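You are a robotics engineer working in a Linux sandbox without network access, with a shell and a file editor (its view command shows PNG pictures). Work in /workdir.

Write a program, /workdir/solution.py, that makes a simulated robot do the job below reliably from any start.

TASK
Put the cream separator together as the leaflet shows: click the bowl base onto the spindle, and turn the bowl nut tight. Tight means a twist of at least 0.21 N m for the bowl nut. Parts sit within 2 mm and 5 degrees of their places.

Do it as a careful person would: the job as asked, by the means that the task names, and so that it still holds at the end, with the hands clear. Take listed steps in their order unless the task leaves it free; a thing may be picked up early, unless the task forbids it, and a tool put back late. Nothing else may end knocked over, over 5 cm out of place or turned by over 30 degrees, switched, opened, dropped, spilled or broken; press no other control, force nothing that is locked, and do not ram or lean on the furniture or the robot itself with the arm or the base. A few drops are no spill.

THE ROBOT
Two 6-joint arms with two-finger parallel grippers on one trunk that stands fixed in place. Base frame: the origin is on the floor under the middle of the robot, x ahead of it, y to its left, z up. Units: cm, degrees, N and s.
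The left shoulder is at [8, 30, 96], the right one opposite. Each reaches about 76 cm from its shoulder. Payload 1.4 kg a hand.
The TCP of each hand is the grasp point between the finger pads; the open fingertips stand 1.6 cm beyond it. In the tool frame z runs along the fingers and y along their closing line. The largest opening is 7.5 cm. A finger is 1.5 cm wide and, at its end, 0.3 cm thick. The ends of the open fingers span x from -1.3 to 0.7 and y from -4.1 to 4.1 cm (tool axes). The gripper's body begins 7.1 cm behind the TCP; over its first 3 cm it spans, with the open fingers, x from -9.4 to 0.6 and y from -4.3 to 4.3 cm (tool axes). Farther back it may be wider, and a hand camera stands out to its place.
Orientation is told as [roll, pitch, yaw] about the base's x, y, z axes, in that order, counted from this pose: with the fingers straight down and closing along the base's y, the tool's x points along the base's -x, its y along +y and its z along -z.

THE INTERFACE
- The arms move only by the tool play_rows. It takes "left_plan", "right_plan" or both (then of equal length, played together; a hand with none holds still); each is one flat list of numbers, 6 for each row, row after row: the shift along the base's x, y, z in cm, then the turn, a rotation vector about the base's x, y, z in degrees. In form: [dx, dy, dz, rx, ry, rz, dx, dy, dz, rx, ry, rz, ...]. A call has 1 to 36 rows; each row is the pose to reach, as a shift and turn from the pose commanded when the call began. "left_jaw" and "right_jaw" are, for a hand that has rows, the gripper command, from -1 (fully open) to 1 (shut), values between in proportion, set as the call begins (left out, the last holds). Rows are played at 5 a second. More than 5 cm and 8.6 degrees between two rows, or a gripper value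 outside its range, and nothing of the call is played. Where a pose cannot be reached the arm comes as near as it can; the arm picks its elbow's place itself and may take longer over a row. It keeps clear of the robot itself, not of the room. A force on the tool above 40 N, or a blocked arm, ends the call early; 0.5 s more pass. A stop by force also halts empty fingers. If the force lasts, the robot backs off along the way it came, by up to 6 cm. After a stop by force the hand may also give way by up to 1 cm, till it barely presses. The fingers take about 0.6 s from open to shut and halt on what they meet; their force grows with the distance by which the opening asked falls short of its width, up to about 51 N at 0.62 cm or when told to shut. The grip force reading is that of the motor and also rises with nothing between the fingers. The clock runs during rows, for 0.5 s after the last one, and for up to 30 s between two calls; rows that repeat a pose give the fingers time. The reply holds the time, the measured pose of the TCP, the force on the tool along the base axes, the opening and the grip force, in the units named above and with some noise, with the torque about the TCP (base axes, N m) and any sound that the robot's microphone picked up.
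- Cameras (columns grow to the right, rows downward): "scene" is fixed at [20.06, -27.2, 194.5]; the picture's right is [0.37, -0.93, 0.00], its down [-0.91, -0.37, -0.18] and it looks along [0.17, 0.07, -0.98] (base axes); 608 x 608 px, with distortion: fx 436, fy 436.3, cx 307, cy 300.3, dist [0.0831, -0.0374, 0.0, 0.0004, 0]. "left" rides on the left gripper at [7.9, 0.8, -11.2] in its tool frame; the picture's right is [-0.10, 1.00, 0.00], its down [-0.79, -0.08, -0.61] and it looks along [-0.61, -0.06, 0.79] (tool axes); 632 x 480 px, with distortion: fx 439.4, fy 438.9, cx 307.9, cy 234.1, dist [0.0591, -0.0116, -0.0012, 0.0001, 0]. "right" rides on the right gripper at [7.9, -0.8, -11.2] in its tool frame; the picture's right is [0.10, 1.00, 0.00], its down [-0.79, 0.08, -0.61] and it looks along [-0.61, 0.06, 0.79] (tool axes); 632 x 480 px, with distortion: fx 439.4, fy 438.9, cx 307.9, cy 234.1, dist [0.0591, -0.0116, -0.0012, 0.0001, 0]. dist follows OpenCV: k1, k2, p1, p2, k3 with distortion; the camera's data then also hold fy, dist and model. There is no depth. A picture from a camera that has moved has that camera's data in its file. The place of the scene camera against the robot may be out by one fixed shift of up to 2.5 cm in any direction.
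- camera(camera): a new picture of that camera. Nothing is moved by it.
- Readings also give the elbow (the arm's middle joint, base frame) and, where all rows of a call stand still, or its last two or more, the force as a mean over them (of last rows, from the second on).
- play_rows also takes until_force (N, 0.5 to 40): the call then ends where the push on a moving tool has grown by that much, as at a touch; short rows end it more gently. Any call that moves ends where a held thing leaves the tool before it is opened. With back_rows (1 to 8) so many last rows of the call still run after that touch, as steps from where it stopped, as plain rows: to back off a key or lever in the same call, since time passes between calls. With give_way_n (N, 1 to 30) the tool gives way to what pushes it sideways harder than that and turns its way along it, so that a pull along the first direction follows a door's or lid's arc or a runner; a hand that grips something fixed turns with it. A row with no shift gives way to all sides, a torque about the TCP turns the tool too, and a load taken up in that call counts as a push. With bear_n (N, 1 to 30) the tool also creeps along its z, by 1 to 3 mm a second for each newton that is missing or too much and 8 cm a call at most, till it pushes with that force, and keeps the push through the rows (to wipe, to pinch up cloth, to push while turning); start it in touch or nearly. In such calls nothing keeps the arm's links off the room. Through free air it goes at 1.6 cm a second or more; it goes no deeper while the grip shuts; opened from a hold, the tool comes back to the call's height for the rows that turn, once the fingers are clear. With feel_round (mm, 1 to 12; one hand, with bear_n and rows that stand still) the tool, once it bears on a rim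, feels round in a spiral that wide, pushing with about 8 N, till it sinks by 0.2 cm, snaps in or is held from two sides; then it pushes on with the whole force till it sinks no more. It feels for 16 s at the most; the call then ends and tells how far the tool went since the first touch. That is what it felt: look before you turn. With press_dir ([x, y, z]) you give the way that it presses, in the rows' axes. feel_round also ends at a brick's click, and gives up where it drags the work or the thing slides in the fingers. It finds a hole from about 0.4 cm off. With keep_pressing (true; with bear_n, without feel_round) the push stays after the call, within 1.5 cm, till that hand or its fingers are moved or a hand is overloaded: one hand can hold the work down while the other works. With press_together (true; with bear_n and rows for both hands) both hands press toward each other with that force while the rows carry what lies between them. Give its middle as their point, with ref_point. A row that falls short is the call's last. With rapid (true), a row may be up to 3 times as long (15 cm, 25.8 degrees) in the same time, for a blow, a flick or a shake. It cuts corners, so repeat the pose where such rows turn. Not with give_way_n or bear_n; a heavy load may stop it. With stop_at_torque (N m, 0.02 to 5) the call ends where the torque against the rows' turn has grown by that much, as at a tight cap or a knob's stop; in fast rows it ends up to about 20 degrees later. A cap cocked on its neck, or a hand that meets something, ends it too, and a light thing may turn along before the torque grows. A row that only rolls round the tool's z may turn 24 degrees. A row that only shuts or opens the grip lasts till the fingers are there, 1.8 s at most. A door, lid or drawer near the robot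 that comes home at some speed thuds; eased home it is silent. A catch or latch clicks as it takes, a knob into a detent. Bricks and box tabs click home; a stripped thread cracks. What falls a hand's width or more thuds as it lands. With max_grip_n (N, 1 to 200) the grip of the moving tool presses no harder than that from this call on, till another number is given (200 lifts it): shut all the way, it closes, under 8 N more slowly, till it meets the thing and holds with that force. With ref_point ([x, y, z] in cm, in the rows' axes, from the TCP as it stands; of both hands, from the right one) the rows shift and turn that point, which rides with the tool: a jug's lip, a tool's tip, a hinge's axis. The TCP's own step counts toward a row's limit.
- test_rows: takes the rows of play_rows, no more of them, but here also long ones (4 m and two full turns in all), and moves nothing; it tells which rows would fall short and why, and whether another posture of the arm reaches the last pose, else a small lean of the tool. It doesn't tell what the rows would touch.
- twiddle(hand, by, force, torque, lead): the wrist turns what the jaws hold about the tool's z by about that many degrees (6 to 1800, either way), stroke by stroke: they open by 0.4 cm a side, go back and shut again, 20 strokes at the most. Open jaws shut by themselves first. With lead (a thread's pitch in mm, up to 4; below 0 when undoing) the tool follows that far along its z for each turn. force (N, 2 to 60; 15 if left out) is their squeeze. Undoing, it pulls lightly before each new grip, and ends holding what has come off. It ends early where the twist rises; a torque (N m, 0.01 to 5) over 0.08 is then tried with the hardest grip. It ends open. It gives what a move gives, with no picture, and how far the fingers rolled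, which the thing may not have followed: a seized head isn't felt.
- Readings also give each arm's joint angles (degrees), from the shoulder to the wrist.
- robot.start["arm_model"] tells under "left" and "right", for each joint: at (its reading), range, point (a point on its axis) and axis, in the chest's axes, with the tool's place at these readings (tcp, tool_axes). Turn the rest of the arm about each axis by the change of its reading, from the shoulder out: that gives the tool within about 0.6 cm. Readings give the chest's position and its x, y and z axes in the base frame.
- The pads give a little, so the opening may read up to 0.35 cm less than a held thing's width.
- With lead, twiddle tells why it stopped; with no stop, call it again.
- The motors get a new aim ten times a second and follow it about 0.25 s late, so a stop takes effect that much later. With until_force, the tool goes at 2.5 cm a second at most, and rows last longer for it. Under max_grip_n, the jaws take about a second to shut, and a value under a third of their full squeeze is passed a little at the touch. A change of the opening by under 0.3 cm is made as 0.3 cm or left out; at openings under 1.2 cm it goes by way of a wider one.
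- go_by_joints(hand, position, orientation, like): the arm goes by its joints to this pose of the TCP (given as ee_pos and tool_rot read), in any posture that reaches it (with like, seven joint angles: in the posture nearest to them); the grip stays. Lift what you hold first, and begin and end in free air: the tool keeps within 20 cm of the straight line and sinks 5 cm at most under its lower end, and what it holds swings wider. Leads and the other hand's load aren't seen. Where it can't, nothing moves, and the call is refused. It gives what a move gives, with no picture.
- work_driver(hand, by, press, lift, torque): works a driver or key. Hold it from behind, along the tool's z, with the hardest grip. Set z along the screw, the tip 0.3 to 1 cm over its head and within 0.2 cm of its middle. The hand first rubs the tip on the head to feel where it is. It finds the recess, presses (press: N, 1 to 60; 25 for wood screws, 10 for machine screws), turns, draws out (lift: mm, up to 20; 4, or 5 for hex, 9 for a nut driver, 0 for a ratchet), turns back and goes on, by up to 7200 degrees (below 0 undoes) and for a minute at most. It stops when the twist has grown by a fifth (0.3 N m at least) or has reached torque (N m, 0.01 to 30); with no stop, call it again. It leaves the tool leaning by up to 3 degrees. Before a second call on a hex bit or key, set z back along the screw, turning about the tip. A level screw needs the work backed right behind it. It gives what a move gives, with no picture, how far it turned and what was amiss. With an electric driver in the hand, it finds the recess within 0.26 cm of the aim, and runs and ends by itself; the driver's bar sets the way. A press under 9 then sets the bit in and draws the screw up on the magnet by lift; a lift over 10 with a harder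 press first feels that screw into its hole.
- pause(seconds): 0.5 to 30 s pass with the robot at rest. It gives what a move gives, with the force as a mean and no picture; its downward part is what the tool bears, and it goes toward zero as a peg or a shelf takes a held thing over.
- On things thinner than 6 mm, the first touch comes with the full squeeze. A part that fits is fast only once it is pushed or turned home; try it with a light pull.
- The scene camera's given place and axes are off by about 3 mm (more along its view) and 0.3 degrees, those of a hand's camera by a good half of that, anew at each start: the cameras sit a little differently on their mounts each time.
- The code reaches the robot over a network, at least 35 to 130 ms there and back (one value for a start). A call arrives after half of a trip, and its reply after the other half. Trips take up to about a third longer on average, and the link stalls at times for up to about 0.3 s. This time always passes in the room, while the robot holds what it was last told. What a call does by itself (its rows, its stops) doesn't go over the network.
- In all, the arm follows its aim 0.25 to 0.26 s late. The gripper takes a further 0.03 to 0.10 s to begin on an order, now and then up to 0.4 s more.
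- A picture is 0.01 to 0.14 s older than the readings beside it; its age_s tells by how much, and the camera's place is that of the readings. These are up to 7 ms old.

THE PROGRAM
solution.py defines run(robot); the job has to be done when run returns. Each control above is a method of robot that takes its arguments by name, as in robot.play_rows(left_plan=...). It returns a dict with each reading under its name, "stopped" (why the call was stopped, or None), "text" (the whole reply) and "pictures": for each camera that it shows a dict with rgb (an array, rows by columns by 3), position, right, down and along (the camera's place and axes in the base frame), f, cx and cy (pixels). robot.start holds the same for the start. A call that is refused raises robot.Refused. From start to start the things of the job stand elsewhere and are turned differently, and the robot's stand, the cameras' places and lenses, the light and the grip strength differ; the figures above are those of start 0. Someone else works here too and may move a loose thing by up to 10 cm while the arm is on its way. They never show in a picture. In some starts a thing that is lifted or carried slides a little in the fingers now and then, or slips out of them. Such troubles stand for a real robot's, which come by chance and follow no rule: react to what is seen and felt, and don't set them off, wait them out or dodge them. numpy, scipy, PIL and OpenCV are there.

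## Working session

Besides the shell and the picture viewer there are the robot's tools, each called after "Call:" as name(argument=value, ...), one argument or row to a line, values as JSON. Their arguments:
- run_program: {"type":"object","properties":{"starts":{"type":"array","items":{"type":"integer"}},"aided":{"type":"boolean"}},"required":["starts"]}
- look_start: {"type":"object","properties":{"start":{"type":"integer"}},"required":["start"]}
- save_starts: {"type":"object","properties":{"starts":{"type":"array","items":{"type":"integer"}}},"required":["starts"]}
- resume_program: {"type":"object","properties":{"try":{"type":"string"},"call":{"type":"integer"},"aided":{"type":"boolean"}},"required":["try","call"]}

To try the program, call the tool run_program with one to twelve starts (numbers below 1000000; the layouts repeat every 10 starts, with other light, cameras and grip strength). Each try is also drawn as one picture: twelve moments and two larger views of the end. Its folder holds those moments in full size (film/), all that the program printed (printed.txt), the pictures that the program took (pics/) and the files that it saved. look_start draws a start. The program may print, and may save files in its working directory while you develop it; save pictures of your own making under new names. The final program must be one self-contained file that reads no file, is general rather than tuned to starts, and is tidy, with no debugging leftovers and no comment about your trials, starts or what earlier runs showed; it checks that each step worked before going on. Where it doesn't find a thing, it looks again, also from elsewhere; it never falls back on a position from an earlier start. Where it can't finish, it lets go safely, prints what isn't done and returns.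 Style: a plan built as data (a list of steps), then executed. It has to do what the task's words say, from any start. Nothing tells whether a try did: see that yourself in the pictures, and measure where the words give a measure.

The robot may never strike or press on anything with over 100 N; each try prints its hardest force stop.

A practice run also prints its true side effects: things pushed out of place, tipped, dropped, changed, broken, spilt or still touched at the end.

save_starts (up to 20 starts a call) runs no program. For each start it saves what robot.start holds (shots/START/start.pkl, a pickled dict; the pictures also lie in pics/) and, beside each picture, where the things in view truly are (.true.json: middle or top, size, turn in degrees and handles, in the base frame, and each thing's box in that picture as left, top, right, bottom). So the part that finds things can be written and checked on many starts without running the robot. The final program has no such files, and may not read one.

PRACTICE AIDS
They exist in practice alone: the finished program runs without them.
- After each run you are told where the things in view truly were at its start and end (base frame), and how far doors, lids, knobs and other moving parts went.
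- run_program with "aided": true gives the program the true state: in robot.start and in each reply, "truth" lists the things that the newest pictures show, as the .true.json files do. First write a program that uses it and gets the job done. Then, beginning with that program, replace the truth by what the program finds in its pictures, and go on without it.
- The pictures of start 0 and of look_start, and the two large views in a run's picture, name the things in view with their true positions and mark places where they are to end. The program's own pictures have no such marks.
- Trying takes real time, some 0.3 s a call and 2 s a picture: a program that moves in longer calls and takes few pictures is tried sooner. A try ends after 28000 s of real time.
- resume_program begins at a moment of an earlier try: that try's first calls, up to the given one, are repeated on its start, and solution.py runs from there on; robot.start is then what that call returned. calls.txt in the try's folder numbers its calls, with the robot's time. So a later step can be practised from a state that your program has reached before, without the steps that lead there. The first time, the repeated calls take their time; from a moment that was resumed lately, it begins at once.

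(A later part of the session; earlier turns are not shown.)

View /workdir/v/t.jpg

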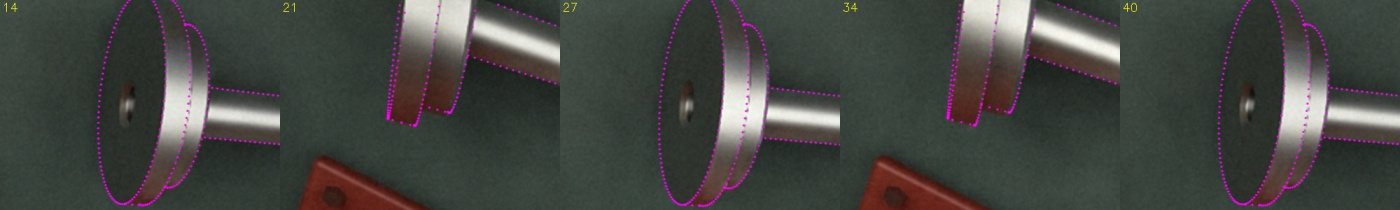

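```bash
cd /workdir && ls && wc src/*.py && cat cfg.py && cat build.py
```

```text
__pycache__
ba0.py
ba1.pkl
ba1.py
ba2.py
ba3.pkl
ba3.py
build.py
cfg.py
chan.pkl
col.py
crop.py
crops.py
devlib.py
devpre.py
devrun.py
dv.py
e1.py
e2.py
e3.py
e4.py
e5.py
e6.py
ed.py
err1.py
err2.py
err3.py
errdata.pkl
fin.py
find20.pkl
find25.pkl
fingers.py
fl.py
geo.py
gt.pkl
hough.py
hough_peg.py
hs.py
kin.py
late.sh
leaf.py
lg.sh
low.py
ls.py
m1.txt
m2.txt
main.py
main_old.py
mock.py
nut.sh
pegfit.py
pics
poses.py
poses0.pkl
poses12.pkl
poses2.pkl
poses22.pkl
prof0.py
prof1.py
ps.py
runs
seals.py
sh.py
shots
sl2.py
slips.py
solution.py
src
src_bak1
src_bak2
src_bak3
src_bak4
src_bak5
src_bak6
src_bak7
start0
t_askew.py
t_block.py
t_chan.py
t_chan2.py
t_chan3.py
t_col.py
t_col2.py
t_dy.py
t_dy2.py
t_elbow.py
t_fall.py
t_find.py
t_fing.py
t_hold.py
t_hook.py
t_lag.py
t_load.py
t_load2.py
t_mem.py
t_plan.py
t_route.py
t_seal.py
t_study.py
t_w.py
t_yaw.py
tape.py
tile.py
v
vis.py
yaws.py
   106    426   3207 src/a_geometry.py
   207   1614  12264 src/b_shapes.py
   385   2531  20086 src/c_picture.py
   417   2457  21338 src/d_arm.py
   263   1670  14564 src/e_world.py
   326   2298  17155 src/f_plan.py
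   611   3411  31212 src/g_job.py
  2315  14407 119826 total
STEPS=range(20)
import glob,re,sys
src=''.join(open(f).read() for f in sorted(glob.glob('/workdir/src/*.py'))).rstrip()+'\n'
open('/workdir/main.py','w').write(src+open('/workdir/devpre.py').read())
if 'dev' in sys.argv: open('/workdir/solution.py','w').write(src+open('/workdir/devpre.py').read()+open('/workdir/devrun.py').read())
if 'final' in sys.argv: open('/workdir/solution.py','w').write(''.join(l for l in src.splitlines(True) if not l.rstrip().endswith('# DEV')))
```

```bash
cd /workdir && cat src/g_job.py
```

```text
# ---------------------------------------------------------------- the job

@dataclass
class Step:
    """One part of the leaflet. Heights are those of its foot above the table."""
    kind: str
    onto: str               # the part that centres it
    seat: float
    mouth: float            # where it first has to fit
    hover: float            # where it is lined up
    within: float = 0.07    # and how closely
    yaw: float = 0          # counted from the crank
    drop: float = 0         # how far above its seat the fingers have to let it go
    play: bool = True       # whether it has any on the part that centres it
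    hidden: bool = False    # whether it goes out of sight on its way down
    unguided: bool = False  # whether it has to be centred by eye
    held: str = None        # what is done before they do
    finish: str = None      # what brings it home after that


DISCS = 7
PLAN = [
    Step("bowl base", "drive unit", 8.24, 9.5, 10.4, held="click"),
    Step("bowl seal", "bowl base", 8.98, 10.2, 18.9, drop=1.3, finish="push_seal"),
    Step("milk distributor", "bowl base", 9.92, 17.9, 18.9),
    *[Step("cone disc", "bowl base", 10.37 + .415 * i, 14.2, 18.9, .14, drop=.8) for i in range(DISCS)],
    Step("top disc", "bowl base", 10.37 + .415 * DISCS, 14.2, 18.9, .1),
    Step("bowl hood", "bowl base", 9.5, 11.2, 18.9),
    Step("bowl nut", "bowl base", 16.72, 17.95, 19.4, drop=1.1, held="start_thread", finish="tighten"),
    Step("bowl guard", "drive unit", 7.83, 8.45, 18.8),
    Step("skim spout", "bowl guard", 12.83, 13.3, 18.8, yaw=120),
    Step("cream spout", "skim spout", 14.83, 16.15, 18.8, yaw=-120),
    Step("float chamber", "cream spout", 16.75, 17.25, 18.8),
    Step("milk float", "float chamber", 18.73, 21.25, 22.1, unguided=True),
    Step("milk tank", "float chamber", 20.68, 21.25, 22.4),
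    Step("tank stopper", "milk tank", 21.42, 23.2, 24.2, drop=1.1, play=False, hidden=True, held="press_in",
         finish="push_stopper"),
]
WORK_AREA = ((20, -85), (86, 47))
PARKED = np.array([-70, 0, 90, 80, 90, 0.])
TRIES = 8
SEATED = np.array([.2, .2, 3, 3])   # how far aside, high, leaning and turned a part may be seen on its seat
TIGHT = 0.32                        # N m as read: the twist asked for and the joints' friction
THREAD = 0.15                       # the nut's way in one turn


class Job:
    """Carries out the steps of the plan."""

    def __init__(self, robot):
        self.world = World(robot)
        self.way_back = None

    # Getting about

    def travel(self, arm, goal):
        for other in self.world.arms:
            if other is not arm and goal is not PARKED:
                self.park(other)
        stations = route(self.world, arm, goal)
        legs = [arm.ramp(pair) for pair in zip(stations, stations[1:])]
        arm.play(np.vstack([np.vstack([rows, rows[-1]]) for rows in legs] + [goal]))

    def park(self, *arms):
        for arm in arms:
            if np.abs(arm.wish - PARKED).max() > 1:
                self.travel(arm, PARKED)

    def open_hand(self, arm, opening):
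        """Sets the empty fingers to an opening; higher up if they would meet something here."""
        for _ in range(3):
            swept = np.vstack([arm.finger_spheres(arm.joints, width) for width in np.linspace(arm.opening, opening, 8)])
            if clearance(swept, self.world.bodies()) < 0.4:
                arm.slide(raised(arm.pose(), 3))
        arm.jaws(opening)

    def aim(self, arm, target, below, within_cm, thing=None):
        """Brings the tool to the pose that target() gives, looking again till the pictures agree."""
        for attempt in range(5):
            if arm.solve(target())[1] > 0.05:
                raise Trouble("the place is out of reach")
            if not attempt or length(arm.offset(target())) > 2:
                self.travel(arm, arm.run_up(target()))
            arm.settle(target(), below, within_cm if attempt else 0.3)
            self.look(arm, thing)
            miss = arm.miss(arm.station(target(), below))
            log("  aim", attempt, miss)  # DEV
            if miss < within_cm * (1.3 + 0.3 * attempt):
                return
        raise Trouble("the hand does not come to rest over its place")

    # Seeing

    def survey(self):
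        """Finds the parts in the scene picture, then looks them over with each hand."""
        world = self.world
        self.park(*world.arms)
        picture, close_ups = world.scene.snap(), []
        wanted = ["drive unit"] + [step.kind for step in PLAN]
        hits = {kind: search(picture, kind, levels_of(kind)[0], *WORK_AREA) for kind in set(wanted)}
        for kind, place in share_out(wanted, hits):
            world.enter(picture, world.add(kind), place, 3.0)
            wanted.remove(kind)
        world.study(picture, world.scene, 0.1, rough=False)
        picture.layers.clear()
        dev_picture(world, picture)  # DEV
        world.front = min((thing.place[0] for thing in world.standing()), default=35)
        for arm in world.arms[::-1]:
            azimuths = [arm.azimuth(thing.place) for thing in world.standing() if arm.distance(thing.place) < 66] or [0]
            for i, azimuth in enumerate(np.linspace(min(azimuths) + 8, max(azimuths) - 8, 5)[::-1]):
                reach, height, pitch = ((36, 97, 0), (46, 95, 22))[i % 2]
                place = arm.chain.pivots[0] * [1, 1, 0] + turned((reach, height), math.radians(azimuth))
                self.travel(arm, arm.solve(pitched(place, azimuth, pitch))[0])
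                close_ups.append(world.look(arm)[0])
                close_ups[-1].layers.clear()
        for thing in world.things: log(thing.kind, thing.place, thing.yaw, thing.seen)  # DEV
        for part in [world.add(kind) for kind in wanted] + world.standing():
            if part.kind in PARTS and not part.seen:
                with suppress(Trouble):
                    self.find(part)
        if not world.drive.standing:
            raise Trouble("the drive unit is not to be seen")
        world.square_drive(picture, close_ups)

    def find(self, part):
        """Looks for a part where it was last, then where the scene picture suggests, then all over the table."""
        world = self.world

        def places():
            if part.place.any():
                yield part.place
            self.park(*world.arms)
            picture = world.scene.snap()
            hits = [hit for level in levels_of(part.kind) for hit in search(picture, part.kind, level, *WORK_AREA)]
            taken = world.taken(part, {})
            hits = open_hits(part.shape.radius, hits, taken)
            if part.place.any():
                hits += open_hits(0, search_fallen(picture, part.kind, *WORK_AREA), taken)
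            for hit in distinct(hits)[:5]:
                yield hit[1]
            for y, x in itertools.product(range(-75, 40, 22), (6, 26)):
                yield np.array([world.front + x, y, TABLE])

        for place in places():
            for _ in range(3):
                view = viewpoint(world, part, np.append(place[:2], TABLE))
                log("FIND", part.kind, place, bool(view))  # DEV
                if not view:
                    break
                self.travel(*view)
                part.standing = False
                picture, shares = world.look(view[0])
                for spot in (world.spot, world.spot_fallen):
                    if not part.standing:
                        spot(picture, part, place, shares)
                if not part.standing:
                    break
                world.look(view[0])
                if length((part.place - place)[:2]) < 3:
                    return
                place = part.place
        raise Trouble(f"the {part.kind} is not to be seen standing on the table")

    def look(self, arm, thing=None):
        """Takes a picture, and makes sure of the part in the hand and of the thing that the hand is going for."""
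        expected = thing and thing.pose
        picture, shares = self.world.look(arm)
        if arm.load:
            self.see_load(arm, picture)
        if thing:
            moved = length(step_between(expected, thing.pose) / [2, 2, .7, 1, 1, 15]) > 1
            thing.seen = not moved and (shares.get(thing, 0) > 0.38 or self.lies_askew(picture, thing))
            if not thing.seen:
                raise Trouble(f"the {thing.kind} is not where it was")
        return picture

    def lies_askew(self, picture, part):
        """Whether a part shows tipped on its stand."""
        if not part.stand:
            return False
        pivot, leans = part.place + UP, turned((14, 0), np.linspace(0, 2 * math.pi, 8, False))
        guesses = swayed(part.pose, pivot, np.c_[0 * leans, leans])
        pose, share = picture.best_fit(part.shape, guesses, 0.7, self.world.bodies(part), pivot, SITTING)
        log("  askew", share, step_between(part.pose, pose))  # DEV
        return share > 0.55

    def see_load(self, arm, picture):
        """Measures how the part lies in the hand, where it may have slid."""
        part, tool, others = arm.load, arm.pose(), self.world.bodies(arm.load)
        shown, whole = (len(picture.outline(part.shape, tool @ arm.hold, bodies)) for bodies in (others, []))
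        if shown < whole / 2:
            return
        grip, turn = GRIPS[part.kind], np.kron(np.eye(2), tool[:3, :3])
        spread = turn @ np.diag(np.square([.25, .06, .25, grip.wobble, 5, grip.wobble])) @ turn.T
        pads, across = carry(tool, np.array([0.1, 0, grip.depth])), tool[:3, 1]
        downs = [0, -0.3, 0.3, *np.arange(0.8, part.shape.height - grip.low, 0.8), 0.6]
        slides = [[0, 0, -down, *across * tilt] for down in downs for tilt in (0, -12, 12, -26, 26)]
        slides += [[0, 0, 0, *np.cross(across, UP) * grip.wobble * lean] for lean in (-1.6, 1.6)]
        guesses = swayed(tool @ arm.hold, pads, slides)
        pose, share = picture.best_fit(part.shape, guesses, 0.52 + grip.wobble / 40, others, pads, spread)
        log("  load", share, "moved", step_between(arm.hold, np.linalg.inv(tool) @ pose), "tilt", tilt_of(pose), "opening", arm.opening)  # DEV
        if share < 0.36:
            raise Trouble(f"the {part.kind} is not to be seen in the hand")
        arm.hold = np.linalg.inv(tool) @ pose

    def inspect(self, arm, part, seat):
        """Measures how a part sits on its seat: its shift and turn from there. Returns whether it was seen.

        Without an arm, or if that one does not see the part, it is looked at from a step back.
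        """
        world, spouted = self.world, bool(part.shape.blocks)
        for attempt in range(3):
            if arm is None or spouted or seat.hidden or attempt:
                view = viewpoint(world, part, carry(part.pose, np.array([6 * spouted, 0, 1 + 2 * attempt])))
                if view:
                    self.travel(*view)
                    arm = view[0]
            if arm is None:
                continue
            picture = self.look(arm)
            yaw = facing(picture, part.shape, part.place, part.yaw, 30) if spouted else part.yaw
            guesses = [upright(part.place, yaw)] + [
                nudged(upright(seat.place, yaw), np.array([0, 0, height, *lean, 0]))
                for height in (0, .5, 1, seat.mouth) for lean in ((0, 0), (8, 0), (-8, 0), (0, 8), (0, -8))]
            pose, share = picture.best_fit(part.shape, guesses, 0.55, world.bodies(part), part.place, SITTING,
                                           seat.place[2] - 0.3)
            part.tint = picture.tint(part.shape, pose, world.bodies(part))
            part.miss = step_between(upright(seat.place, seat.yaw if spouted else yaw), pose)
            log("  left", part.place - seat.place, share, part.miss, "tint", part.tint); dev_truth(world, part, pose)  # DEV
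            if share > 0.5 - 0.05 * attempt:
                return True
        return False

    # Handling

    def take(self, part, leg):
        """Grips a part and lifts it clear."""
        world, arm, grip = self.world, leg.arm, leg.grip
        rise = grip.headroom(part)

        def grasp():
            return grip.tool(part.place, part.yaw + leg.heading, leg.pitch, leg.side)

        self.open_hand(arm, grip.opening(grip.gap))
        world.belief.blur(part.cells[:2], 0.15)
        self.aim(arm, lambda: raised(grasp(), rise), rise, 0.11, part)
        arm.slide(grasp())
        if arm.offset(grasp())[2] > 0.7:
            raise Trouble("the fingers are held up")
        arm.trim(grasp(), 0.25, 0.2)
        arm.jaws(0, 6, 9)
        arm.jaws(0, grip.force, 4)
        log("  shut", arm.offset(grasp()), arm.opening, arm.reading[arm.side + "_gripper_force"])  # DEV
        if abs(arm.opening - grip.width) > 0.5:
            arm.jaws(grip.opening(grip.gap))
            raise Trouble(f"the fingers did not close on the {part.kind}")
        stand, lifted = part.stand, raised(grasp(), max(rise, world.lift_for(part, part.place)))
        origin = stand_site(stand, part.kind) if stand else table_site(world.drive, part.place)
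        on_table = not stand and part.place[2] < TABLE + 1
        self.way_back = replace(leg, site=origin, yaw=part.yaw, lie=part.lie) if stand or on_table else leg
        arm.load, arm.hold, part.standing, part.stand = part, np.linalg.inv(arm.pose()) @ part.pose, False, None
        arm.hold[1, 3] = -leg.side * grip.aside
        arm.slide(lifted)
        if stand:
            world.jog(stand)
        gripped = arm.hold
        self.look(arm)
        slid = step_between(gripped, arm.hold)
        if on_table and not part.fallen and (length(slid[:3]) > 1 or length(slid[3:]) > 9 + grip.wobble):
            self.set_down(leg)
            raise Trouble(f"the {part.kind} has slid in the fingers")

    def set_down(self, leg):
        """Lowers the part in the hand straight onto the table, however it hangs, and lets it go."""
        arm, part = leg.arm, leg.arm.load
        pose = arm.pose() @ arm.hold
        arm.slide(raised(arm.pose(), TABLE + 0.1 - carry(pose, part.shape.hull())[:, 2].min()))
        self.let_go(replace(leg, site=table_site(self.world.drive, pose[:3, 3])))
        part.seen = False

    def lower(self, leg):
        """Lines the part in the hand up over its site and lowers it there."""
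        arm, site = leg.arm, leg.site
        for attempt in range(5):
            slack = 0.08 + 0.03 * attempt
            self.aim(arm, lambda: leg.tool(site.hover), site.hover - site.mouth, site.within, site.stand)
            dev_truth(self.world, arm.load, arm.pose() @ arm.hold)  # DEV
            if self.lines_up(leg, slack) and self.lands(leg) and (not site.unguided or self.centres(leg, slack)):
                return
            arm.slide(leg.tool(site.hover))
        raise Trouble(f"the {arm.load.kind} does not go down to its place")

    def lines_up(self, leg, slack):
        """Stops just above a close fit, if that is some way down. Returns whether the part is in line there."""
        arm, site = leg.arm, leg.site
< truncated lines 296-322 >
...Moves a part that has landed to the middle of its site. Returns whether it is there."""
        arm = leg.arm
        for _ in range(3):
            if abs(arm.offset(leg.tool(0))[0]) < slack:
                break
            arm.trim(leg.tool(0.05), 0.07, 0.3)
            self.look(arm)
            log("  centred", arm.offset(leg.tool(0))); dev_truth(self.world, arm.load, arm.pose() @ arm.hold)  # DEV
        return length(arm.offset(leg.tool(0))[:2]) < slack + 0.03

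    def circle(self, leg):
        """Moves a part that has caught on a rim round in a spiral, under a light push, for it to drop in."""
        height, turns = leg.arm.offset(leg.tool(0))[2] - 0.1, np.linspace(0, 3, 28)
        spiral = turned([1, 0], math.pi * (1 + 2 * turns))[:, :2] * (0.15 + 0.08 * turns)[:, None]
        leg.arm.sweep(np.array([leg.tool(height, *shift) for shift in [*spiral, (0, 0)]]), 4)
        log("  circled", leg.arm.offset(leg.tool(0)))  # DEV

    def let_go(self, leg):
        """Opens the fingers and rises clear of the part."""
        arm, site, part = leg.arm, leg.site, leg.arm.load
        pose = arm.pose() @ arm.hold
        arm.load, part.stand = None, site.stand
        if tilt_of(pose) > 60:
            part.put(site.place, bearing(pose[:, 2]), [.5, .5, .06, 8], site.anchor, part.lie)
        else:
            part.put(site.place, bearing(pose[:, 0]), [.1, .1, .06, 2], site.anchor)
        arm.jaws(leg.grip.opening(leg.grip.slack))
        arm.slide(raised(arm.pose(), leg.grip.headroom(part)))

    def draw_near(self, part):
        """Hooks the fingertips into a spout that lies too far off for a grip, and draws it nearer."""
        if not part.shape.blocks:
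            raise Trouble(f"no grip takes the {part.kind} to its place")
        arm, yaw, pitch = best_hold(self.world, part, SPOUT_HOOK, part.pose)
        ways = [np.linspace(0, turned((far, 0), math.radians(yaw + 180 + aside)), 2 * far)
                for far in (8, 6, 4, 2) for aside in (0, -20, 20)]
        ways = [way for way in ways if has_room(self.world, part, upright(part.place + way, part.yaw))]
        if not ways:
            raise Trouble(f"there is no room to draw the {part.kind} nearer")
        log("DRAW", part.place, ways[0][-1], arm.side, pitch)  # DEV
        self.open_hand(arm, SPOUT_HOOK.width)
        self.aim(arm, lambda: raised(SPOUT_HOOK.tool(part.place, yaw, pitch), 2.5), 2.5, 0.15, part)
        hook = SPOUT_HOOK.tool(part.place, yaw, pitch)
        arm.slide(hook)
        arm.trim(hook, 0.3, 0.2)
        part.seen = False
        arm.sweep(frame(hook[:3, :3], hook[:3, 3] + np.vstack([ways[0], ways[0][-2]])), 1.5)
        part.put(part.place + ways[0][-1], part.yaw, [.5, .5, .03, 10])
        arm.slide(raised(arm.pose(), 3))

    # Bringing parts home

    def click(self, leg):
        """Presses the bowl base down till its catch is heard."""
        for force in (20, 28, 33):
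            leg.arm.press(force)
            log("  press", force, step_between(upright(leg.site.place, leg.yaw), leg.arm.pose() @ leg.arm.hold), leg.arm.reading[leg.arm.side + "_ft_force"])  # DEV
            if "heard" in leg.arm.reading["text"]:
                return
        raise Trouble("the bowl base does not click onto the spindle")

    def reach_for(self, part, seat, grip, height):
        """Brings the fingers down to a part that is on its way home. Returns the arm and the tool's pose."""
        arm, yaw, pitch = best_hold(self.world, part, grip, upright(seat.place + height * UP))

        def tool():
            return grip.tool(seat.place + height * UP, yaw, pitch)

        self.open_hand(arm, grip.opening(grip.gap))
        self.aim(arm, lambda: raised(tool(), 2.2), 1.8, 0.08)
        arm.slide(tool())
        return arm, tool()

    def push(self, part, seat, grip, height, force):
        """Pushes a part down with the fingertips. Returns whether it is then seen on its seat."""
        arm, tool = self.reach_for(part, seat, grip, height)
        arm.press(force)
        arm.slide(raised(tool, 2))
        part.put(seat.place, part.yaw, [.1, .1, .3, 2], seat.anchor)
        return self.inspect(arm, part, seat) and part.miss[2] < 0.16 and length(part.miss[3:5]) < 3

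    def push_seal(self, seal, seat):
        """Centres the seal from two sides and pushes it down over the hub."""
        for force in (22, 29, 33):
            for swing in (-45, 45):
                arm, tool = self.reach_for(seal, seat, replace(SEAL_SQUEEZE, swing=swing), 0)
                arm.jaws(0, 6, 9)
                log("  squeezed", arm.opening)  # DEV
                arm.jaws(FULL_OPENING)
                arm.slide(raised(tool, 3))
            if self.push(seal, seat, SEAL_PUSH, 0.2, force) and seal.tint > 0.7:
                return
        raise Trouble("the bowl seal does not go home")

    def press_in(self, leg):
        """Presses the stopper into its socket bit by bit, so as not to shove the tank aside."""
        arm = leg.arm
        for force in (12, 19, 25, 30):
            for _ in range(3):
                height = arm.offset(leg.tool(0))[2]
                arm.slide(leg.tool(height))
                arm.press(force, np.clip(height, 0, 0.3))
                log("  press", force, arm.offset(leg.tool(0)), tilt_of(arm.pose() @ arm.hold), arm.reading[arm.side + "_ft_force"])  # DEV
                if not 0.1 < arm.offset(leg.tool(0))[2] < height - 0.15:
                    break
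            if force >= 25 and arm.offset(leg.tool(0))[2] < 0.15:
                return

    def push_stopper(self, stopper, seat):
        """Pushes the stopper down by its knob if it still stands high."""
        if stopper.miss[2] > 0.16 and not any(
                self.push(stopper, seat, STOPPER_PUSH, stopper.miss[2] - 0.4, force) for force in (28, 33)):
            raise Trouble("the tank stopper does not go home")

    def start_thread(self, leg):
        """Gives the nut a first turn under a push, and makes sure that it is on its thread."""
        arm = leg.arm
        for _ in range(3):
            poses = np.array([replace(leg, yaw=leg.yaw - turn).tool(0.85) for turn in range(0, 51, 5)])
            with suppress(Stopped):
                arm.sweep(poses[np.cumprod(arm.reaches(poses)[1]) > 0], 6, stop_at_torque=0.25)
            self.look(arm)
            log("  started", arm.offset(leg.tool(0)), tilt_of(arm.pose() @ arm.hold)); dev_truth(self.world, arm.load, arm.pose() @ arm.hold)  # DEV
            if arm.offset(leg.tool(0))[2] < leg.site.mouth - 0.12:
                return
            arm.slide(raised(arm.pose(), 2))
            self.lower(leg)
        raise Trouble("the bowl nut does not go onto its thread")

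    def tighten(self, nut, seat):
        """Turns the nut down with a light grip, then bit by bit with a hard one till its twist has been felt twice."""
        world, grip, height = self.world, GRIPS[nut.kind], nut.miss[2]
        arm, tool = self.reach_for(nut, seat, grip, height)
        azimuth, pitch = arm.azimuth(seat.place), 180 - tilt_of(tool)

        def stroke(swings):
            return np.array([grip.tool(seat.place + height * UP, azimuth + swing, pitch) for swing in swings])

        def meets_twist(swings):
            try:
                arm.sweep(stroke(swings), 4 if height > 0.75 else 2, stop_at_torque=TIGHT)
            except Stopped as stop:
                return "torque" in str(stop)
            log("   twist", swings[-1], arm.twist(seat.place), arm.opening, arm.reading[arm.side + "_gripper_force"], "off", arm.offset(stroke(swings[-1:])[0]))  # DEV
            return arm.twist(seat.place) > TIGHT

        swings = np.linspace(-56, 56, 17)
        joints, reached = arm.reaches(stroke(swings))
        swings = swings[reached & (clearance(arm.body_spheres(joints), world.bodies()) > 1)]
        sink, felt = THREAD * np.ptp(swings) / 360, 0
        for count in range(int(height / sink) + 12):
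            dev_state(self)  # DEV
            down = height < 0.04
            arm.jaws(grip.opening(grip.slack), rows=1)
            arm.sweep(stroke(swings[swings > wrap(bearing(arm.pose()[:, 2]) - azimuth) - 5]))
            arm.jaws(0, 48 if down else 12, 1)
            for piece in np.array_split(swings[::-1], len(swings) // 2 if down else 1):
                felt += felt < 2 and meets_twist(piece) and down
            log("  stroke", count, height, "felt", felt)  # DEV
            height = max(height - sink, 0)
            if count % 4 == 3 or felt == 2:
                nut.put(seat.place + height * UP, nut.yaw, [.03, .03, .12, 2], seat.anchor)
                self.look(arm)
                height = nut.place[2] - seat.place[2]
                log("  nut", height); dev_truth(world, nut, nut.pose)  # DEV
                felt *= height < 0.12
                if felt == 2:
                    break
        arm.jaws(grip.opening(grip.slack))
        arm.slide(raised(arm.pose(), grip.headroom(nut)))
        nut.miss[2] = height
        if felt < 2:
            raise Trouble("the bowl nut does not come tight")

    # The steps

    def move_on(self, part, step, patience):
        """Takes a part one leg further on its way to its seat."""
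        world, seat = self.world, self.seat_of(step)
        if not (part.standing and part.seen):
            if length((part.place - seat.place)[:2]) < 3 and self.check(None, part, step, patience):
                return
            self.find(part)
        if part.fallen:
            leg = plan_righting(world, part)
        else:
            leg = plan_leg(world, part, seat, 15) or plan_leg(world, part, seat, 50)
        if leg is None:
            self.draw_near(part)
            return
        log("LEG", part.kind, leg.arm.side, leg.pitch, leg.side, "swing", wrap(part.yaw + leg.heading - leg.arm.azimuth(part.place)), wrap(leg.yaw + leg.heading - leg.arm.azimuth(leg.site.place)), "to", leg.site.place, "elbow", leg.arm.solve(raised(leg.grip.tool(part.place, part.yaw + leg.heading, leg.pitch, leg.side), 3))[0][2], leg.arm.solve(leg.grip.tool(leg.site.place + leg.site.hover * UP, leg.yaw + leg.heading, leg.pitch, leg.side))[0][2])  # DEV
        try:
            self.take(part, leg)
            self.lower(leg)
            if leg.site is seat and step.held:
                getattr(self, step.held)(leg)
        except Trouble:
            part.failures.append((leg.arm, leg.pitch))
            raise
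        self.let_go(leg)
        part.seen = leg.lie is None
        if leg.site is seat and not self.check(leg.arm, part, step, patience):
            raise Trouble(f"the {part.kind} is not to be seen where it was put")

    def check(self, arm, part, step, patience):
        """Looks whether a part is on its seat, or on its way there for the step's finish. Returns whether it was seen."""
        seat = self.seat_of(step)
        rest = 0.6 * step.drop * bool(step.finish)
        part.put(seat.place + rest * UP, part.yaw, [.1, .1, .06 + rest / 2, 2], seat.anchor)
        part.fitted = True
        part.fitted = part.seen = part.standing = self.inspect(arm, part, seat)
        faults = np.array([length(part.miss[:2]), part.miss[2], length(part.miss[3:5]), abs(part.miss[5])])
        if part.seen and (faults > ([.7, 1.6, 20, 20] if step.finish else SEATED * patience)).any():
            part.fitted = False
            part.put(seat.place + part.miss[:3], seat.yaw + part.miss[5], [.1, .1, .1, 2], seat.anchor)
            raise Trouble(f"the {part.kind} does not sit in its place")
        return part.seen

    def seat_of(self, step):
        """A part's seat: on the middle of the part below it or, if it has play, halfway to the spindle's axis."""
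        drive, below = self.world.drive, self.world.standing(step.onto)[0]
        return Site(below, step.seat, step.hover - step.seat, step.mouth - step.seat, step.drop, step.within,
                    (drive.place - below.place)[:2] / 2 * step.play, drive.yaw + step.yaw, step.hidden, step.unguided)

    def fit(self, step):
        """Does one step of the plan. After a trouble it frees the hands and tries again."""
        world = self.world
        loose = [thing for thing in world.things if thing.kind == step.kind and not thing.fitted]
        part = min(loose, key=lambda thing: (not thing.standing, world.arms[0].distance(thing.place)))
        for attempt in range(TRIES):
            try:
                for _ in range(5):
                    if not part.fitted:
                        self.move_on(part, step, 1 + 0.2 * attempt)
                if not part.fitted:
                    raise Trouble(f"the {part.kind} does not get to its place")
                if step.finish:
                    getattr(self, step.finish)(part, self.seat_of(step))
                return
            except (Trouble, ValueError) as trouble:
                log("TROUBLE", trouble, "" if isinstance(trouble, Trouble) else traceback.format_exc())  # DEV
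                for arm in world.arms:
                    self.free(arm)
                if attempt == TRIES - 1:
                    raise Trouble(trouble) from trouble
                print(f"Trying again, as {trouble}.")

    def put_back(self, arm):
        """Sets the part in the hand down where it came from, or else on another free site."""
        world, part, back = self.world, arm.load, self.way_back
        others = [replace(back, site=site, yaw=arm.azimuth(site.place) - back.heading)
                  for site in empty_stands(world, part) or empty_spots(world, part)]
        for leg in [back] + [leg for leg in others if leg.site.stand or has_room(world, part, upright(leg.site.place, leg.yaw))]:
            if arm.opening < back.grip.width / 2 - 0.1:
                return
            with suppress(Trouble):
                arm.slide(raised(arm.pose(), world.lift_for(part, (arm.pose() @ arm.hold)[:3, 3])))
                self.lower(leg)
                self.let_go(leg)
                return
        with suppress(Trouble):
            self.travel(arm, arm.run_up(back.tool(back.site.hover)))
            arm.slide(back.tool(back.site.drop))
            self.let_go(back)

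    def free(self, arm):
        """Empties a hand and lifts it clear."""
        if arm.load:
            self.put_back(arm)
        if arm.load:
            arm.load.put((arm.pose() @ arm.hold)[:3, 3], arm.load.yaw, [3, 3, 3, 10])
            arm.load.standing, arm.load = False, None
        with suppress(Trouble):
            if clearance(arm.spheres(arm.joints[None]), self.world.bodies())[0] < 1.5:
                arm.jaws(arm.opening + 1)
                arm.slide(raised(arm.pose(), 5))


def run(robot):
    job = Job(robot)
    undone = list(PLAN)
    try:
        job.survey()
        while undone:
            job.fit(undone[0])
            del undone[0]
    except Trouble as trouble:
        print(f"Stopped, as {trouble}. Not done: {', '.join(step.kind for step in undone)}.")
    with suppress(Trouble):
        job.park(*job.world.arms)
```

```bash
cd /workdir && sed -n 290,325p src/g_job.py; cat src/f_plan.py
```

```text
            arm.slide(leg.tool(site.hover))
        raise Trouble(f"the {arm.load.kind} does not go down to its place")

    def lines_up(self, leg, slack):
        """Stops just above a close fit, if that is some way down. Returns whether the part is in line there."""
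        arm, site = leg.arm, leg.site
        brink = site.drop if site.drop > site.mouth else site.mouth + 0.7
        if site.within >= 0.1 or site.hover - brink < 1:
            return True
        arm.slide(leg.tool(brink))
        self.look(arm)
        log("  brink", arm.offset(leg.tool(brink))); dev_truth(self.world, arm.load, arm.pose() @ arm.hold)  # DEV
        if abs(arm.offset(leg.tool(brink))[1]) > slack:
            return False
        arm.trim(leg.tool(brink), 0.07, 0.25)
        return True

    def lands(self, leg):
        """Goes the rest of the way down. Returns whether the part got there."""
        arm, site = leg.arm, leg.site
        for attempt in range(1 if site.stand else 2):
            if attempt:
                self.circle(leg)
            arm.slide(leg.tool(site.drop or 0.05))
            if not site.hidden:
                self.look(arm)
            log("  lowered", arm.offset(leg.tool(0)), tilt_of(arm.pose() @ arm.hold), arm.reading[arm.side + "_ft_force"]); dev_truth(self.world, arm.load, arm.pose() @ arm.hold)  # DEV
            if arm.offset(leg.tool(site.drop))[2] < (0.33 if site.stand else 0.43):
                return True
        return False

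    def centres(self, leg, slack):
        """Moves a part that has landed to the middle of its site. Returns whether it is there."""
        arm = leg.arm
        for _ in range(3):
            if abs(arm.offset(leg.tool(0))[0]) < slack:
# ---------------------------------------------------------------- grips, sites and routes

@dataclass
class Grip:
    """How a part is held."""
    width: float            # of what lies between the pads
    low: float              # the fingers' lowest corner above the part's foot
    depth: float            # where along the fingers the part touches them
    aside: float = 0        # from the part's axis to the wall that is pinched
    gap: float = 0.9        # beside each finger on the way in
    slack: float = 0.45     # beside each finger when it lets go
    force: float = 200
    pitch: float = 40       # the tool's lean that suits best
    swing: float = 0        # and its yaw, from the line out of the shoulder
    sag: float = 0          # how far the part's weight bends it toward the fingers, unknown to the joints
    wobble: float = 1.5     # how far it may lean sideways between the pads
    rise: float = 0         # how far the tool rises to be clear of a part that has fallen over

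    def opening(self, room):
        return min(self.width + 2 * room, FULL_OPENING)

    def headroom(self, part):
        """How far the tool rises from the part to be clear of it."""
        return self.rise or max(part.shape.height - self.low + 1.5, 3.0)

    def tool(self, place, yaw, pitch, side=0):
        """The tool's pose on a part whose foot is at the place."""
        axes = pitched(place, yaw, pitch)[:3, :3]
        shift = axes @ [-0.1, side * self.aside, -self.depth]
        shift[2] = self.low - min(axes[2] @ [x, 0, 1.6] for x in (FINGER_BACK, FINGER_SECTIONS[0, 1]))
        return frame(axes, place + shift)


GRIPS = {
    "bowl base": Grip(1.6, 4.5, 0, pitch=30),
    "bowl seal": Grip(.39, -.15, 1.2, aside=2.945, gap=.65, slack=.3, force=15, pitch=55),
    "milk distributor": Grip(2.36, 2.6, .3),
    "cone disc": Grip(4.96, -.75, .6, force=15, wobble=7),
    "top disc": Grip(3.08, 1.45, .8),
    "bowl hood": Grip(6.26, 2.2, .3),
    "bowl nut": Grip(3.18, .32, 1, slack=.7),
    "bowl guard": Grip(.36, 3.9, .7, aside=4.86, gap=.7, slack=.55),
    "skim spout": Grip(.28, 1.05, .9, aside=5.33, gap=.6, slack=.55),
    "cream spout": Grip(.28, 1.05, .9, aside=5.33, gap=.6, slack=.55),
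    "float chamber": Grip(6.3, 2.3, .5),
    "milk float": Grip(1.4, 1.1, 1, gap=.7, slack=.3, force=25, pitch=35),
    "milk tank": Grip(.42, 4.0, .2, aside=6.69, gap=.8, slack=.6, pitch=30, sag=.11),
    "tank stopper": Grip(2.22, 6.0, .7, pitch=45),
}
FALLEN_GRIPS = {
    "bowl base": Grip(1.6, .45, .5, rise=5),
    "milk distributor": Grip(2.36, .4, .6, rise=4),
    "top disc": Grip(3.08, .6, .7, rise=3.5),
    "bowl hood": Grip(6.26, 2, .5, rise=5.5),
    "tank stopper": Grip(2.22, .3, .8, rise=3),
}
SEAL_PUSH = Grip(5.6, .5, .9, gap=0)                # a fingertip on either side of the seal
SEAL_SQUEEZE = Grip(6.36, -.2, .7, gap=.6)          # round the seal and the flange under it
STOPPER_PUSH = Grip(.6, 8.1, 1.1, gap=0, pitch=50)  # both fingertips on its knob
SPOUT_HOOK = Grip(1.5, 1.45, 5.4, gap=0, pitch=55)  # both fingertips behind a spout's near wall


@dataclass
class Site:
    """A place for a part, counted from another thing."""
    anchor: Thing
    height: float               # of the part's foot above the table
    hover: float                # the height above that from which it is lowered
    mouth: float = 0            # the height above it at which it first has to fit
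    drop: float = 0             # the height above it at which the fingers have to let go
    within: float = 0.25        # how closely it has to be lined up
    offset: tuple = (0, 0)
    yaw: float = 0
    hidden: bool = False        # whether the part goes out of sight on its way down
    unguided: bool = False      # whether nothing centres it there

    @property
    def stand(self):
        return None if self.anchor.kind in PARTS else self.anchor

    @property
    def place(self):
        return np.append(self.anchor.place[:2] + self.offset, TABLE + self.height)


@dataclass
class Leg:
    """One arm's move of a part to a site."""
    grip: Grip
    arm: Arm
    pitch: float
    side: int
    heading: float              # the tool's yaw less the part's
    site: Site
    yaw: float                  # the part's at the site
    cost: float
    lie: np.ndarray = None      # how the part is tipped there, if at all

    def tool(self, height, out=0, left=0):
        """The tool's pose that has the part at a height above the site, and so far outward and to the left of it."""
        shift = spin(UP * self.arm.azimuth(self.site.place)) @ [out, left - self.side * self.grip.sag, height]
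        pose = upright(self.site.place + shift, self.yaw)
        return (pose if self.lie is None else pose @ self.lie) @ np.linalg.inv(self.arm.hold)


def stand_site(stand, kind):
    height = STANDS[kind][1]
    top = stand.shape.height - height
    return Site(stand, height, top + 1.9, top, within=0.07 if kind == "tank stopper" else 0.09)


def table_site(anchor, place):
    return Site(anchor, 0, 2.5, offset=(place - anchor.place)[:2])


def clearance(spheres, bodies):
    """How far each set of spheres keeps from the table and the bodies."""
    points, radii = spheres[..., :3], spheres[..., 3]
    gaps = points[..., 2] - TABLE
    for shape, pose in bodies:
        margin = radii + 3 + shape.height * length(pose[:2, 2])
        near = points[..., 2] - pose[2, 3] < shape.height + margin
        near &= np.hypot(points[..., 0] - pose[0, 3], points[..., 1] - pose[1, 3]) < shape.span + margin
        if near.any():
            gaps[near] = np.minimum(gaps[near], shape.clearance(within(pose, points[near])))
    return (gaps - radii).min(-1)


def has_room(world, part, poses):
    """Whether the part keeps clear of the others at all these poses on the table."""
    tips = spheres_at(carry(raised(poses, 0.6), part.shape.hull()), 0.0)
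    return clearance(tips, world.bodies(part)).min() > 0.55


def effort(world, part, arm, pose, tools, rise, opening):
    """How awkward each tool pose is on a part at a pose, with a rise above it; infinite where it cannot be taken."""
    joints, reached = arm.reaches(np.stack([raised(tools, h) for h in (0, rise / 2, rise + 2.5)], 1))
    costs, joints = np.full(len(tools), math.inf), joints[reached.all(1)]
    if len(joints):
        bodies = [(other.shape, other.pose) for other in world.standing() if other is not part] + [(part.shape, pose)]
        fingers = clearance(arm.finger_spheres(joints[:, 0], opening), bodies)
        body = clearance(arm.body_spheres(joints), bodies).min(1)
        cramp = np.maximum(joints[..., 2] - 135, 46 - joints[..., 2]).max(1, initial=0)
        cost = (cramp / 10) ** 2 + 4 * np.maximum(0.5 - fingers, 0) + np.maximum(2.5 - body, 0)
        costs[reached.all(1)] = np.where((fingers > 0.03) & (body > 0.3), cost, math.inf)
    return costs


def holds(world, part, grip, pose, rise, room, leeway=15):
    """The ways to hold a part at a pose, with a rise above it free: {way: (cost, heading)}.

    A way is an arm, a pitch within the leeway, a side and, for a part that is not round, the heading.
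    """
    place, yaw = pose[:3, 3], bearing(pose[:, 0])
    pitches, found = [pitch for pitch in range(20, 75, 5) if abs(pitch - grip.pitch) <= leeway], {}
    for arm in [arm for arm in world.arms if arm.distance(place) < 80]:
        swing = 65 if part.shape.blocks else 45
        headings = [h for h in range(-180, 180, 10) if abs(wrap(yaw + h - arm.azimuth(place) - grip.swing)) < swing]
        ways = list(itertools.product(pitches, (1, -1) if grip.aside else (0,), headings))
        tools = np.array([grip.tool(place, yaw + heading, pitch, side) for pitch, side, heading in ways])
        costs = effort(world, part, arm, pose, tools, rise, grip.opening(room))
        for (pitch, side, heading), tool, cost in zip(ways, tools, costs):
            swung = wrap(yaw + heading - arm.azimuth(tool[:3, 3]) - grip.swing)
            cost += ((pitch - grip.pitch) / 15) ** 2 + (swung / 30) ** 2 + part.failures.count((arm, pitch))
            way = (arm, pitch, side, heading if part.shape.blocks else None)
            if cost < found.get(way, (math.inf,))[0]:
                found[way] = (cost, heading)
    return found


def best_hold(world, part, grip, pose):
    """The arm, the tool's yaw and the pitch that suit best to work on a part where it is."""
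    ways = holds(world, part, grip, pose, 2.5, grip.gap)
    if not ways:
        raise Trouble(f"no hand gets at the {part.kind}")
    (arm, pitch, _, _), (_, heading) = min(ways.items(), key=lambda way: way[1][0])
    return arm, bearing(pose[:, 0]) + heading, pitch


def best_leg(grip, starts, ends, site, yaw):
    """The cheapest leg between the holds at two places, or None."""
    legs = [Leg(grip, *way[:3], starts[way][1], site, yaw + ends[way][1] - starts[way][1], starts[way][0] + ends[way][0])
            for way in starts if way in ends]
    return min(legs, key=lambda leg: leg.cost, default=None)


def empty_stands(world, part):
    """The sites on empty stands of a part's kind that both arms reach best."""
    taken = [other.stand for other in world.standing()]
    stands = world.standing(STANDS[part.kind][0]) if part.kind in STANDS else []
    empty = [stand for stand in stands if stand.seen and stand not in taken]
    empty.sort(key=lambda stand: max(arm.distance(stand.place) for arm in world.arms))
    return [stand_site(stand, part.kind) for stand in empty[:3]]


def empty_spots(world, part, arms=None, reach=56):
    """The roomiest sites on the table within the reach of some arms, or of both."""
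    others = [(other.shape, other.pose) for other in world.standing() if other is not part]
    spots = np.array([(world.front + x, y, TABLE + 30) for x in range(2, 25, 2) for y in range(-60, 40, 2)])
    angles = np.linspace(0, 2 * math.pi, 16, False)
    disc = np.vstack([turned((part.shape.radius * share, -29.4), angles) for share in (0.5, 1)])
    gaps = np.min([shape.clearance(within(pose, spots[:, None] + disc)).min(1) for shape, pose in others], 0)
    far = np.max([arm.distance(spots) for arm in arms or world.arms], 0)
    merit = np.where(gaps > 1.2, np.minimum(gaps, 5) - 0.5 * np.maximum(far - reach, 0), -math.inf)
    sites = []
    while len(sites) < 3 and merit.max() > -math.inf:
        spot = spots[merit.argmax()]
        sites.append(table_site(world.drive, spot))
        merit[length(spots - spot) < 7] = -math.inf
    return sites


def plan_leg(world, part, seat, leeway):
    """The next leg of a part's way to its seat: straight there, or to a resting site for another grip."""
    grip = GRIPS[part.kind]
    if grip.low < 0 and part.place[2] < TABLE + 1:
        grip = replace(grip, low=.06, depth=.9)
    rise = grip.headroom(part)
    starts = holds(world, part, grip, part.pose, max(rise, world.lift_for(part, part.place)), grip.gap, leeway)
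    ends = holds(world, part, grip, upright(seat.place + seat.drop * UP, seat.yaw),
                 max(seat.hover - seat.drop, rise - 2.5), grip.slack, leeway)
    direct = best_leg(grip, starts, ends, seat, seat.yaw)
    choices = [(direct.cost, direct)] if direct else []
    for site in (empty_stands(world, part) or empty_spots(world, part)) if starts else ():
        if choices and min(cost for cost, _ in choices) < 4.5:
            break
        for yaw in range(-180, 180, 30) if part.shape.blocks else (0,):
            pose = upright(site.place, yaw)
            if site.height or has_room(world, part, pose):
                middles = holds(world, part, grip, pose, max(site.hover, rise), grip.gap, leeway)
                first, second = best_leg(grip, starts, middles, site, yaw), best_leg(grip, middles, ends, seat, 0)
                if first and second:
                    choices.append((first.cost + second.cost + 3, first))
    log("  plan", part.kind, part.place, len(starts), len(ends), "direct", direct and round(direct.cost, 1), [round(c, 1) for c, _ in choices])  # DEV
    return min(choices, key=lambda choice: choice[0])[1] if choices else None


def plan_righting(world, part):
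    """The next leg for a part that has fallen over: onto its foot, or to lie where it can be stood up from."""
    grip, ways = FALLEN_GRIPS[part.kind], list(itertools.product((0, 180), range(-30, 60, 5)))
    grasps = np.linalg.inv(part.pose) @ np.array([grip.tool(part.place, part.yaw + way[0], way[1]) for way in ways])

    def efforts(arm, site, yaw, lie, room):
        pose = upright(site.place, yaw) @ lie
        if site.anchor is not part and not site.height and not has_room(world, part, pose):
            return np.full(len(ways), math.inf)
        return effort(world, part, arm, pose, pose @ grasps, max(site.hover, grip.rise - 2.5), grip.opening(room))

    choices = []
    for arm in world.arms:
        starts = efforts(arm, Site(part, 0, grip.rise), part.yaw, part.lie, grip.gap)
        starts += [part.failures.count((arm, pitch)) for _, pitch in ways]
        if starts.min() == math.inf:
            continue
        spots, yaws = empty_spots(world, part, [arm], 44), range(0, 360, 30)
        steady = part.kind != "tank stopper"
        lies = [part.shape.tipped(lean) for lean in ((0, 12, 24) if steady else (0,))]
        ends = list(itertools.product(spots if steady else empty_stands(world, part), yaws, lies))
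        finals = np.array([efforts(arm, *end, grip.slack) + tilt_of(end[2]) / 15 for end in ends]).reshape(-1, len(ways))
        costs = starts + finals
        if ends and costs.min() > 8:
            rests = list(itertools.product(spots, yaws, [part.lie]))
            middles = np.array([efforts(arm, *rest, grip.gap) for rest in rests]).reshape(-1, len(ways))
            onward = (middles + finals.min(0)).min(1, keepdims=True)
            ends, costs = ends + rests, np.vstack([costs, starts + middles + onward + 4])
        if costs.min(initial=math.inf) < math.inf:
            end, way = np.unravel_index(costs.argmin(), costs.shape)
            (site, yaw, lie), (heading, pitch) = ends[end], ways[way]
            choices.append(Leg(grip, arm, pitch, 0, heading, site, yaw, costs.min(), lie))
    return min(choices, key=lambda leg: leg.cost, default=None)


def viewpoint(world, part, place):
    """The arm and the joints for the best view of a place where a part may be, or None."""
    ways = np.array(list(itertools.product((0, -30, 30), (0, 15, 30, 45), (16, 20, 25, 30, 36))))
    bodies, views = world.bodies(), []
    for arm in world.arms:
        axes = np.array([pitched(place, arm.azimuth(place) + swing, pitch)[:3, :3] for swing, pitch, _ in ways])
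        ahead = arm.mount[:3, 3] + np.outer(ways[:, 2], [-0.37, 0, 0.93])
        tools = frame(axes, place - (axes @ ahead[..., None])[..., 0])
        joints, reached = arm.reaches(tools)
        free = reached & (clearance(arm.spheres(joints), bodies) > 3)
        for way, tool, angles in zip(ways[free], tools[free], joints[free]):
            hidden = not in_sight(place[None] + UP, (tool @ arm.mount)[:3, 3], world.bodies(part))[0]
            views.append((np.abs(way - [0, 0, 21]) @ [0.1, 0.3, 1] + 30 * hidden, arm, angles))
    return min(views, key=lambda view: view[0])[1:] if views else None


def route(world, arm, goal):
    """Joint stations from where the arm is to a goal that keep the arm and its load clear of everything."""
    def via(joints, height, reach=math.inf, swing=0):
        pose = arm.pose(joints + swing * np.eye(6)[0])
        pose[2, 3] = max(pose[2, 3], height)
        out = (pose[:3, 3] - arm.chain.pivots[0]) * [1, 1, 0]
        pose[:3, 3] -= out * max(0, 1 - reach / length(out))
        return arm.chain.solve(pose @ np.linalg.inv(arm.fingers), joints, arm.flaws)[0]

    def candidates():
        yield [start, goal]
        for swing, height in itertools.product((0, 6, -6), range(84, 117, 4)):
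            up, over = via(start, height, swing=swing), via(goal, height)
            yield [start, up, over, goal]
            for reach in () if swing else (44, 35):
                yield [start, up, via(start, height, reach), via(goal, height, reach), over, goal]

    def shortfalls(stations):
        """By how much a way lacks the room that is wished for, and the room that is needed."""
        path = np.vstack([start, arm.ramp(stations, 2.0)])
        gaps = clearance(arm.spheres(path), bodies)
        gone = np.append(0, np.cumsum(length(np.diff(arm.pose(path)[:, :3, 3], axis=0))))
        wished = np.minimum(gaps[0] + 0.2 * gone, gaps[-1] + 0.2 * (gone[-1] - gone))
        return (np.minimum(wished, 2.5) - gaps).max(), (np.minimum(wished - 0.5, 0.4) - gaps).max()

    start, bodies, tried = arm.wish, world.bodies(arm.load) + [(TRUNK, upright(UP * TABLE))], []
    for stations in candidates():
        lack, harm = shortfalls(stations)
        if harm <= 0:
            tried.append((lack, stations))
        if lack < 0.15:
            break
    if not tried:
        raise Trouble("there is no free way for the arm")
    log("  route", len(tried), min(lack for lack, _ in tried))  # DEV
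    return min(tried, key=lambda attempt: attempt[0])[1]
```

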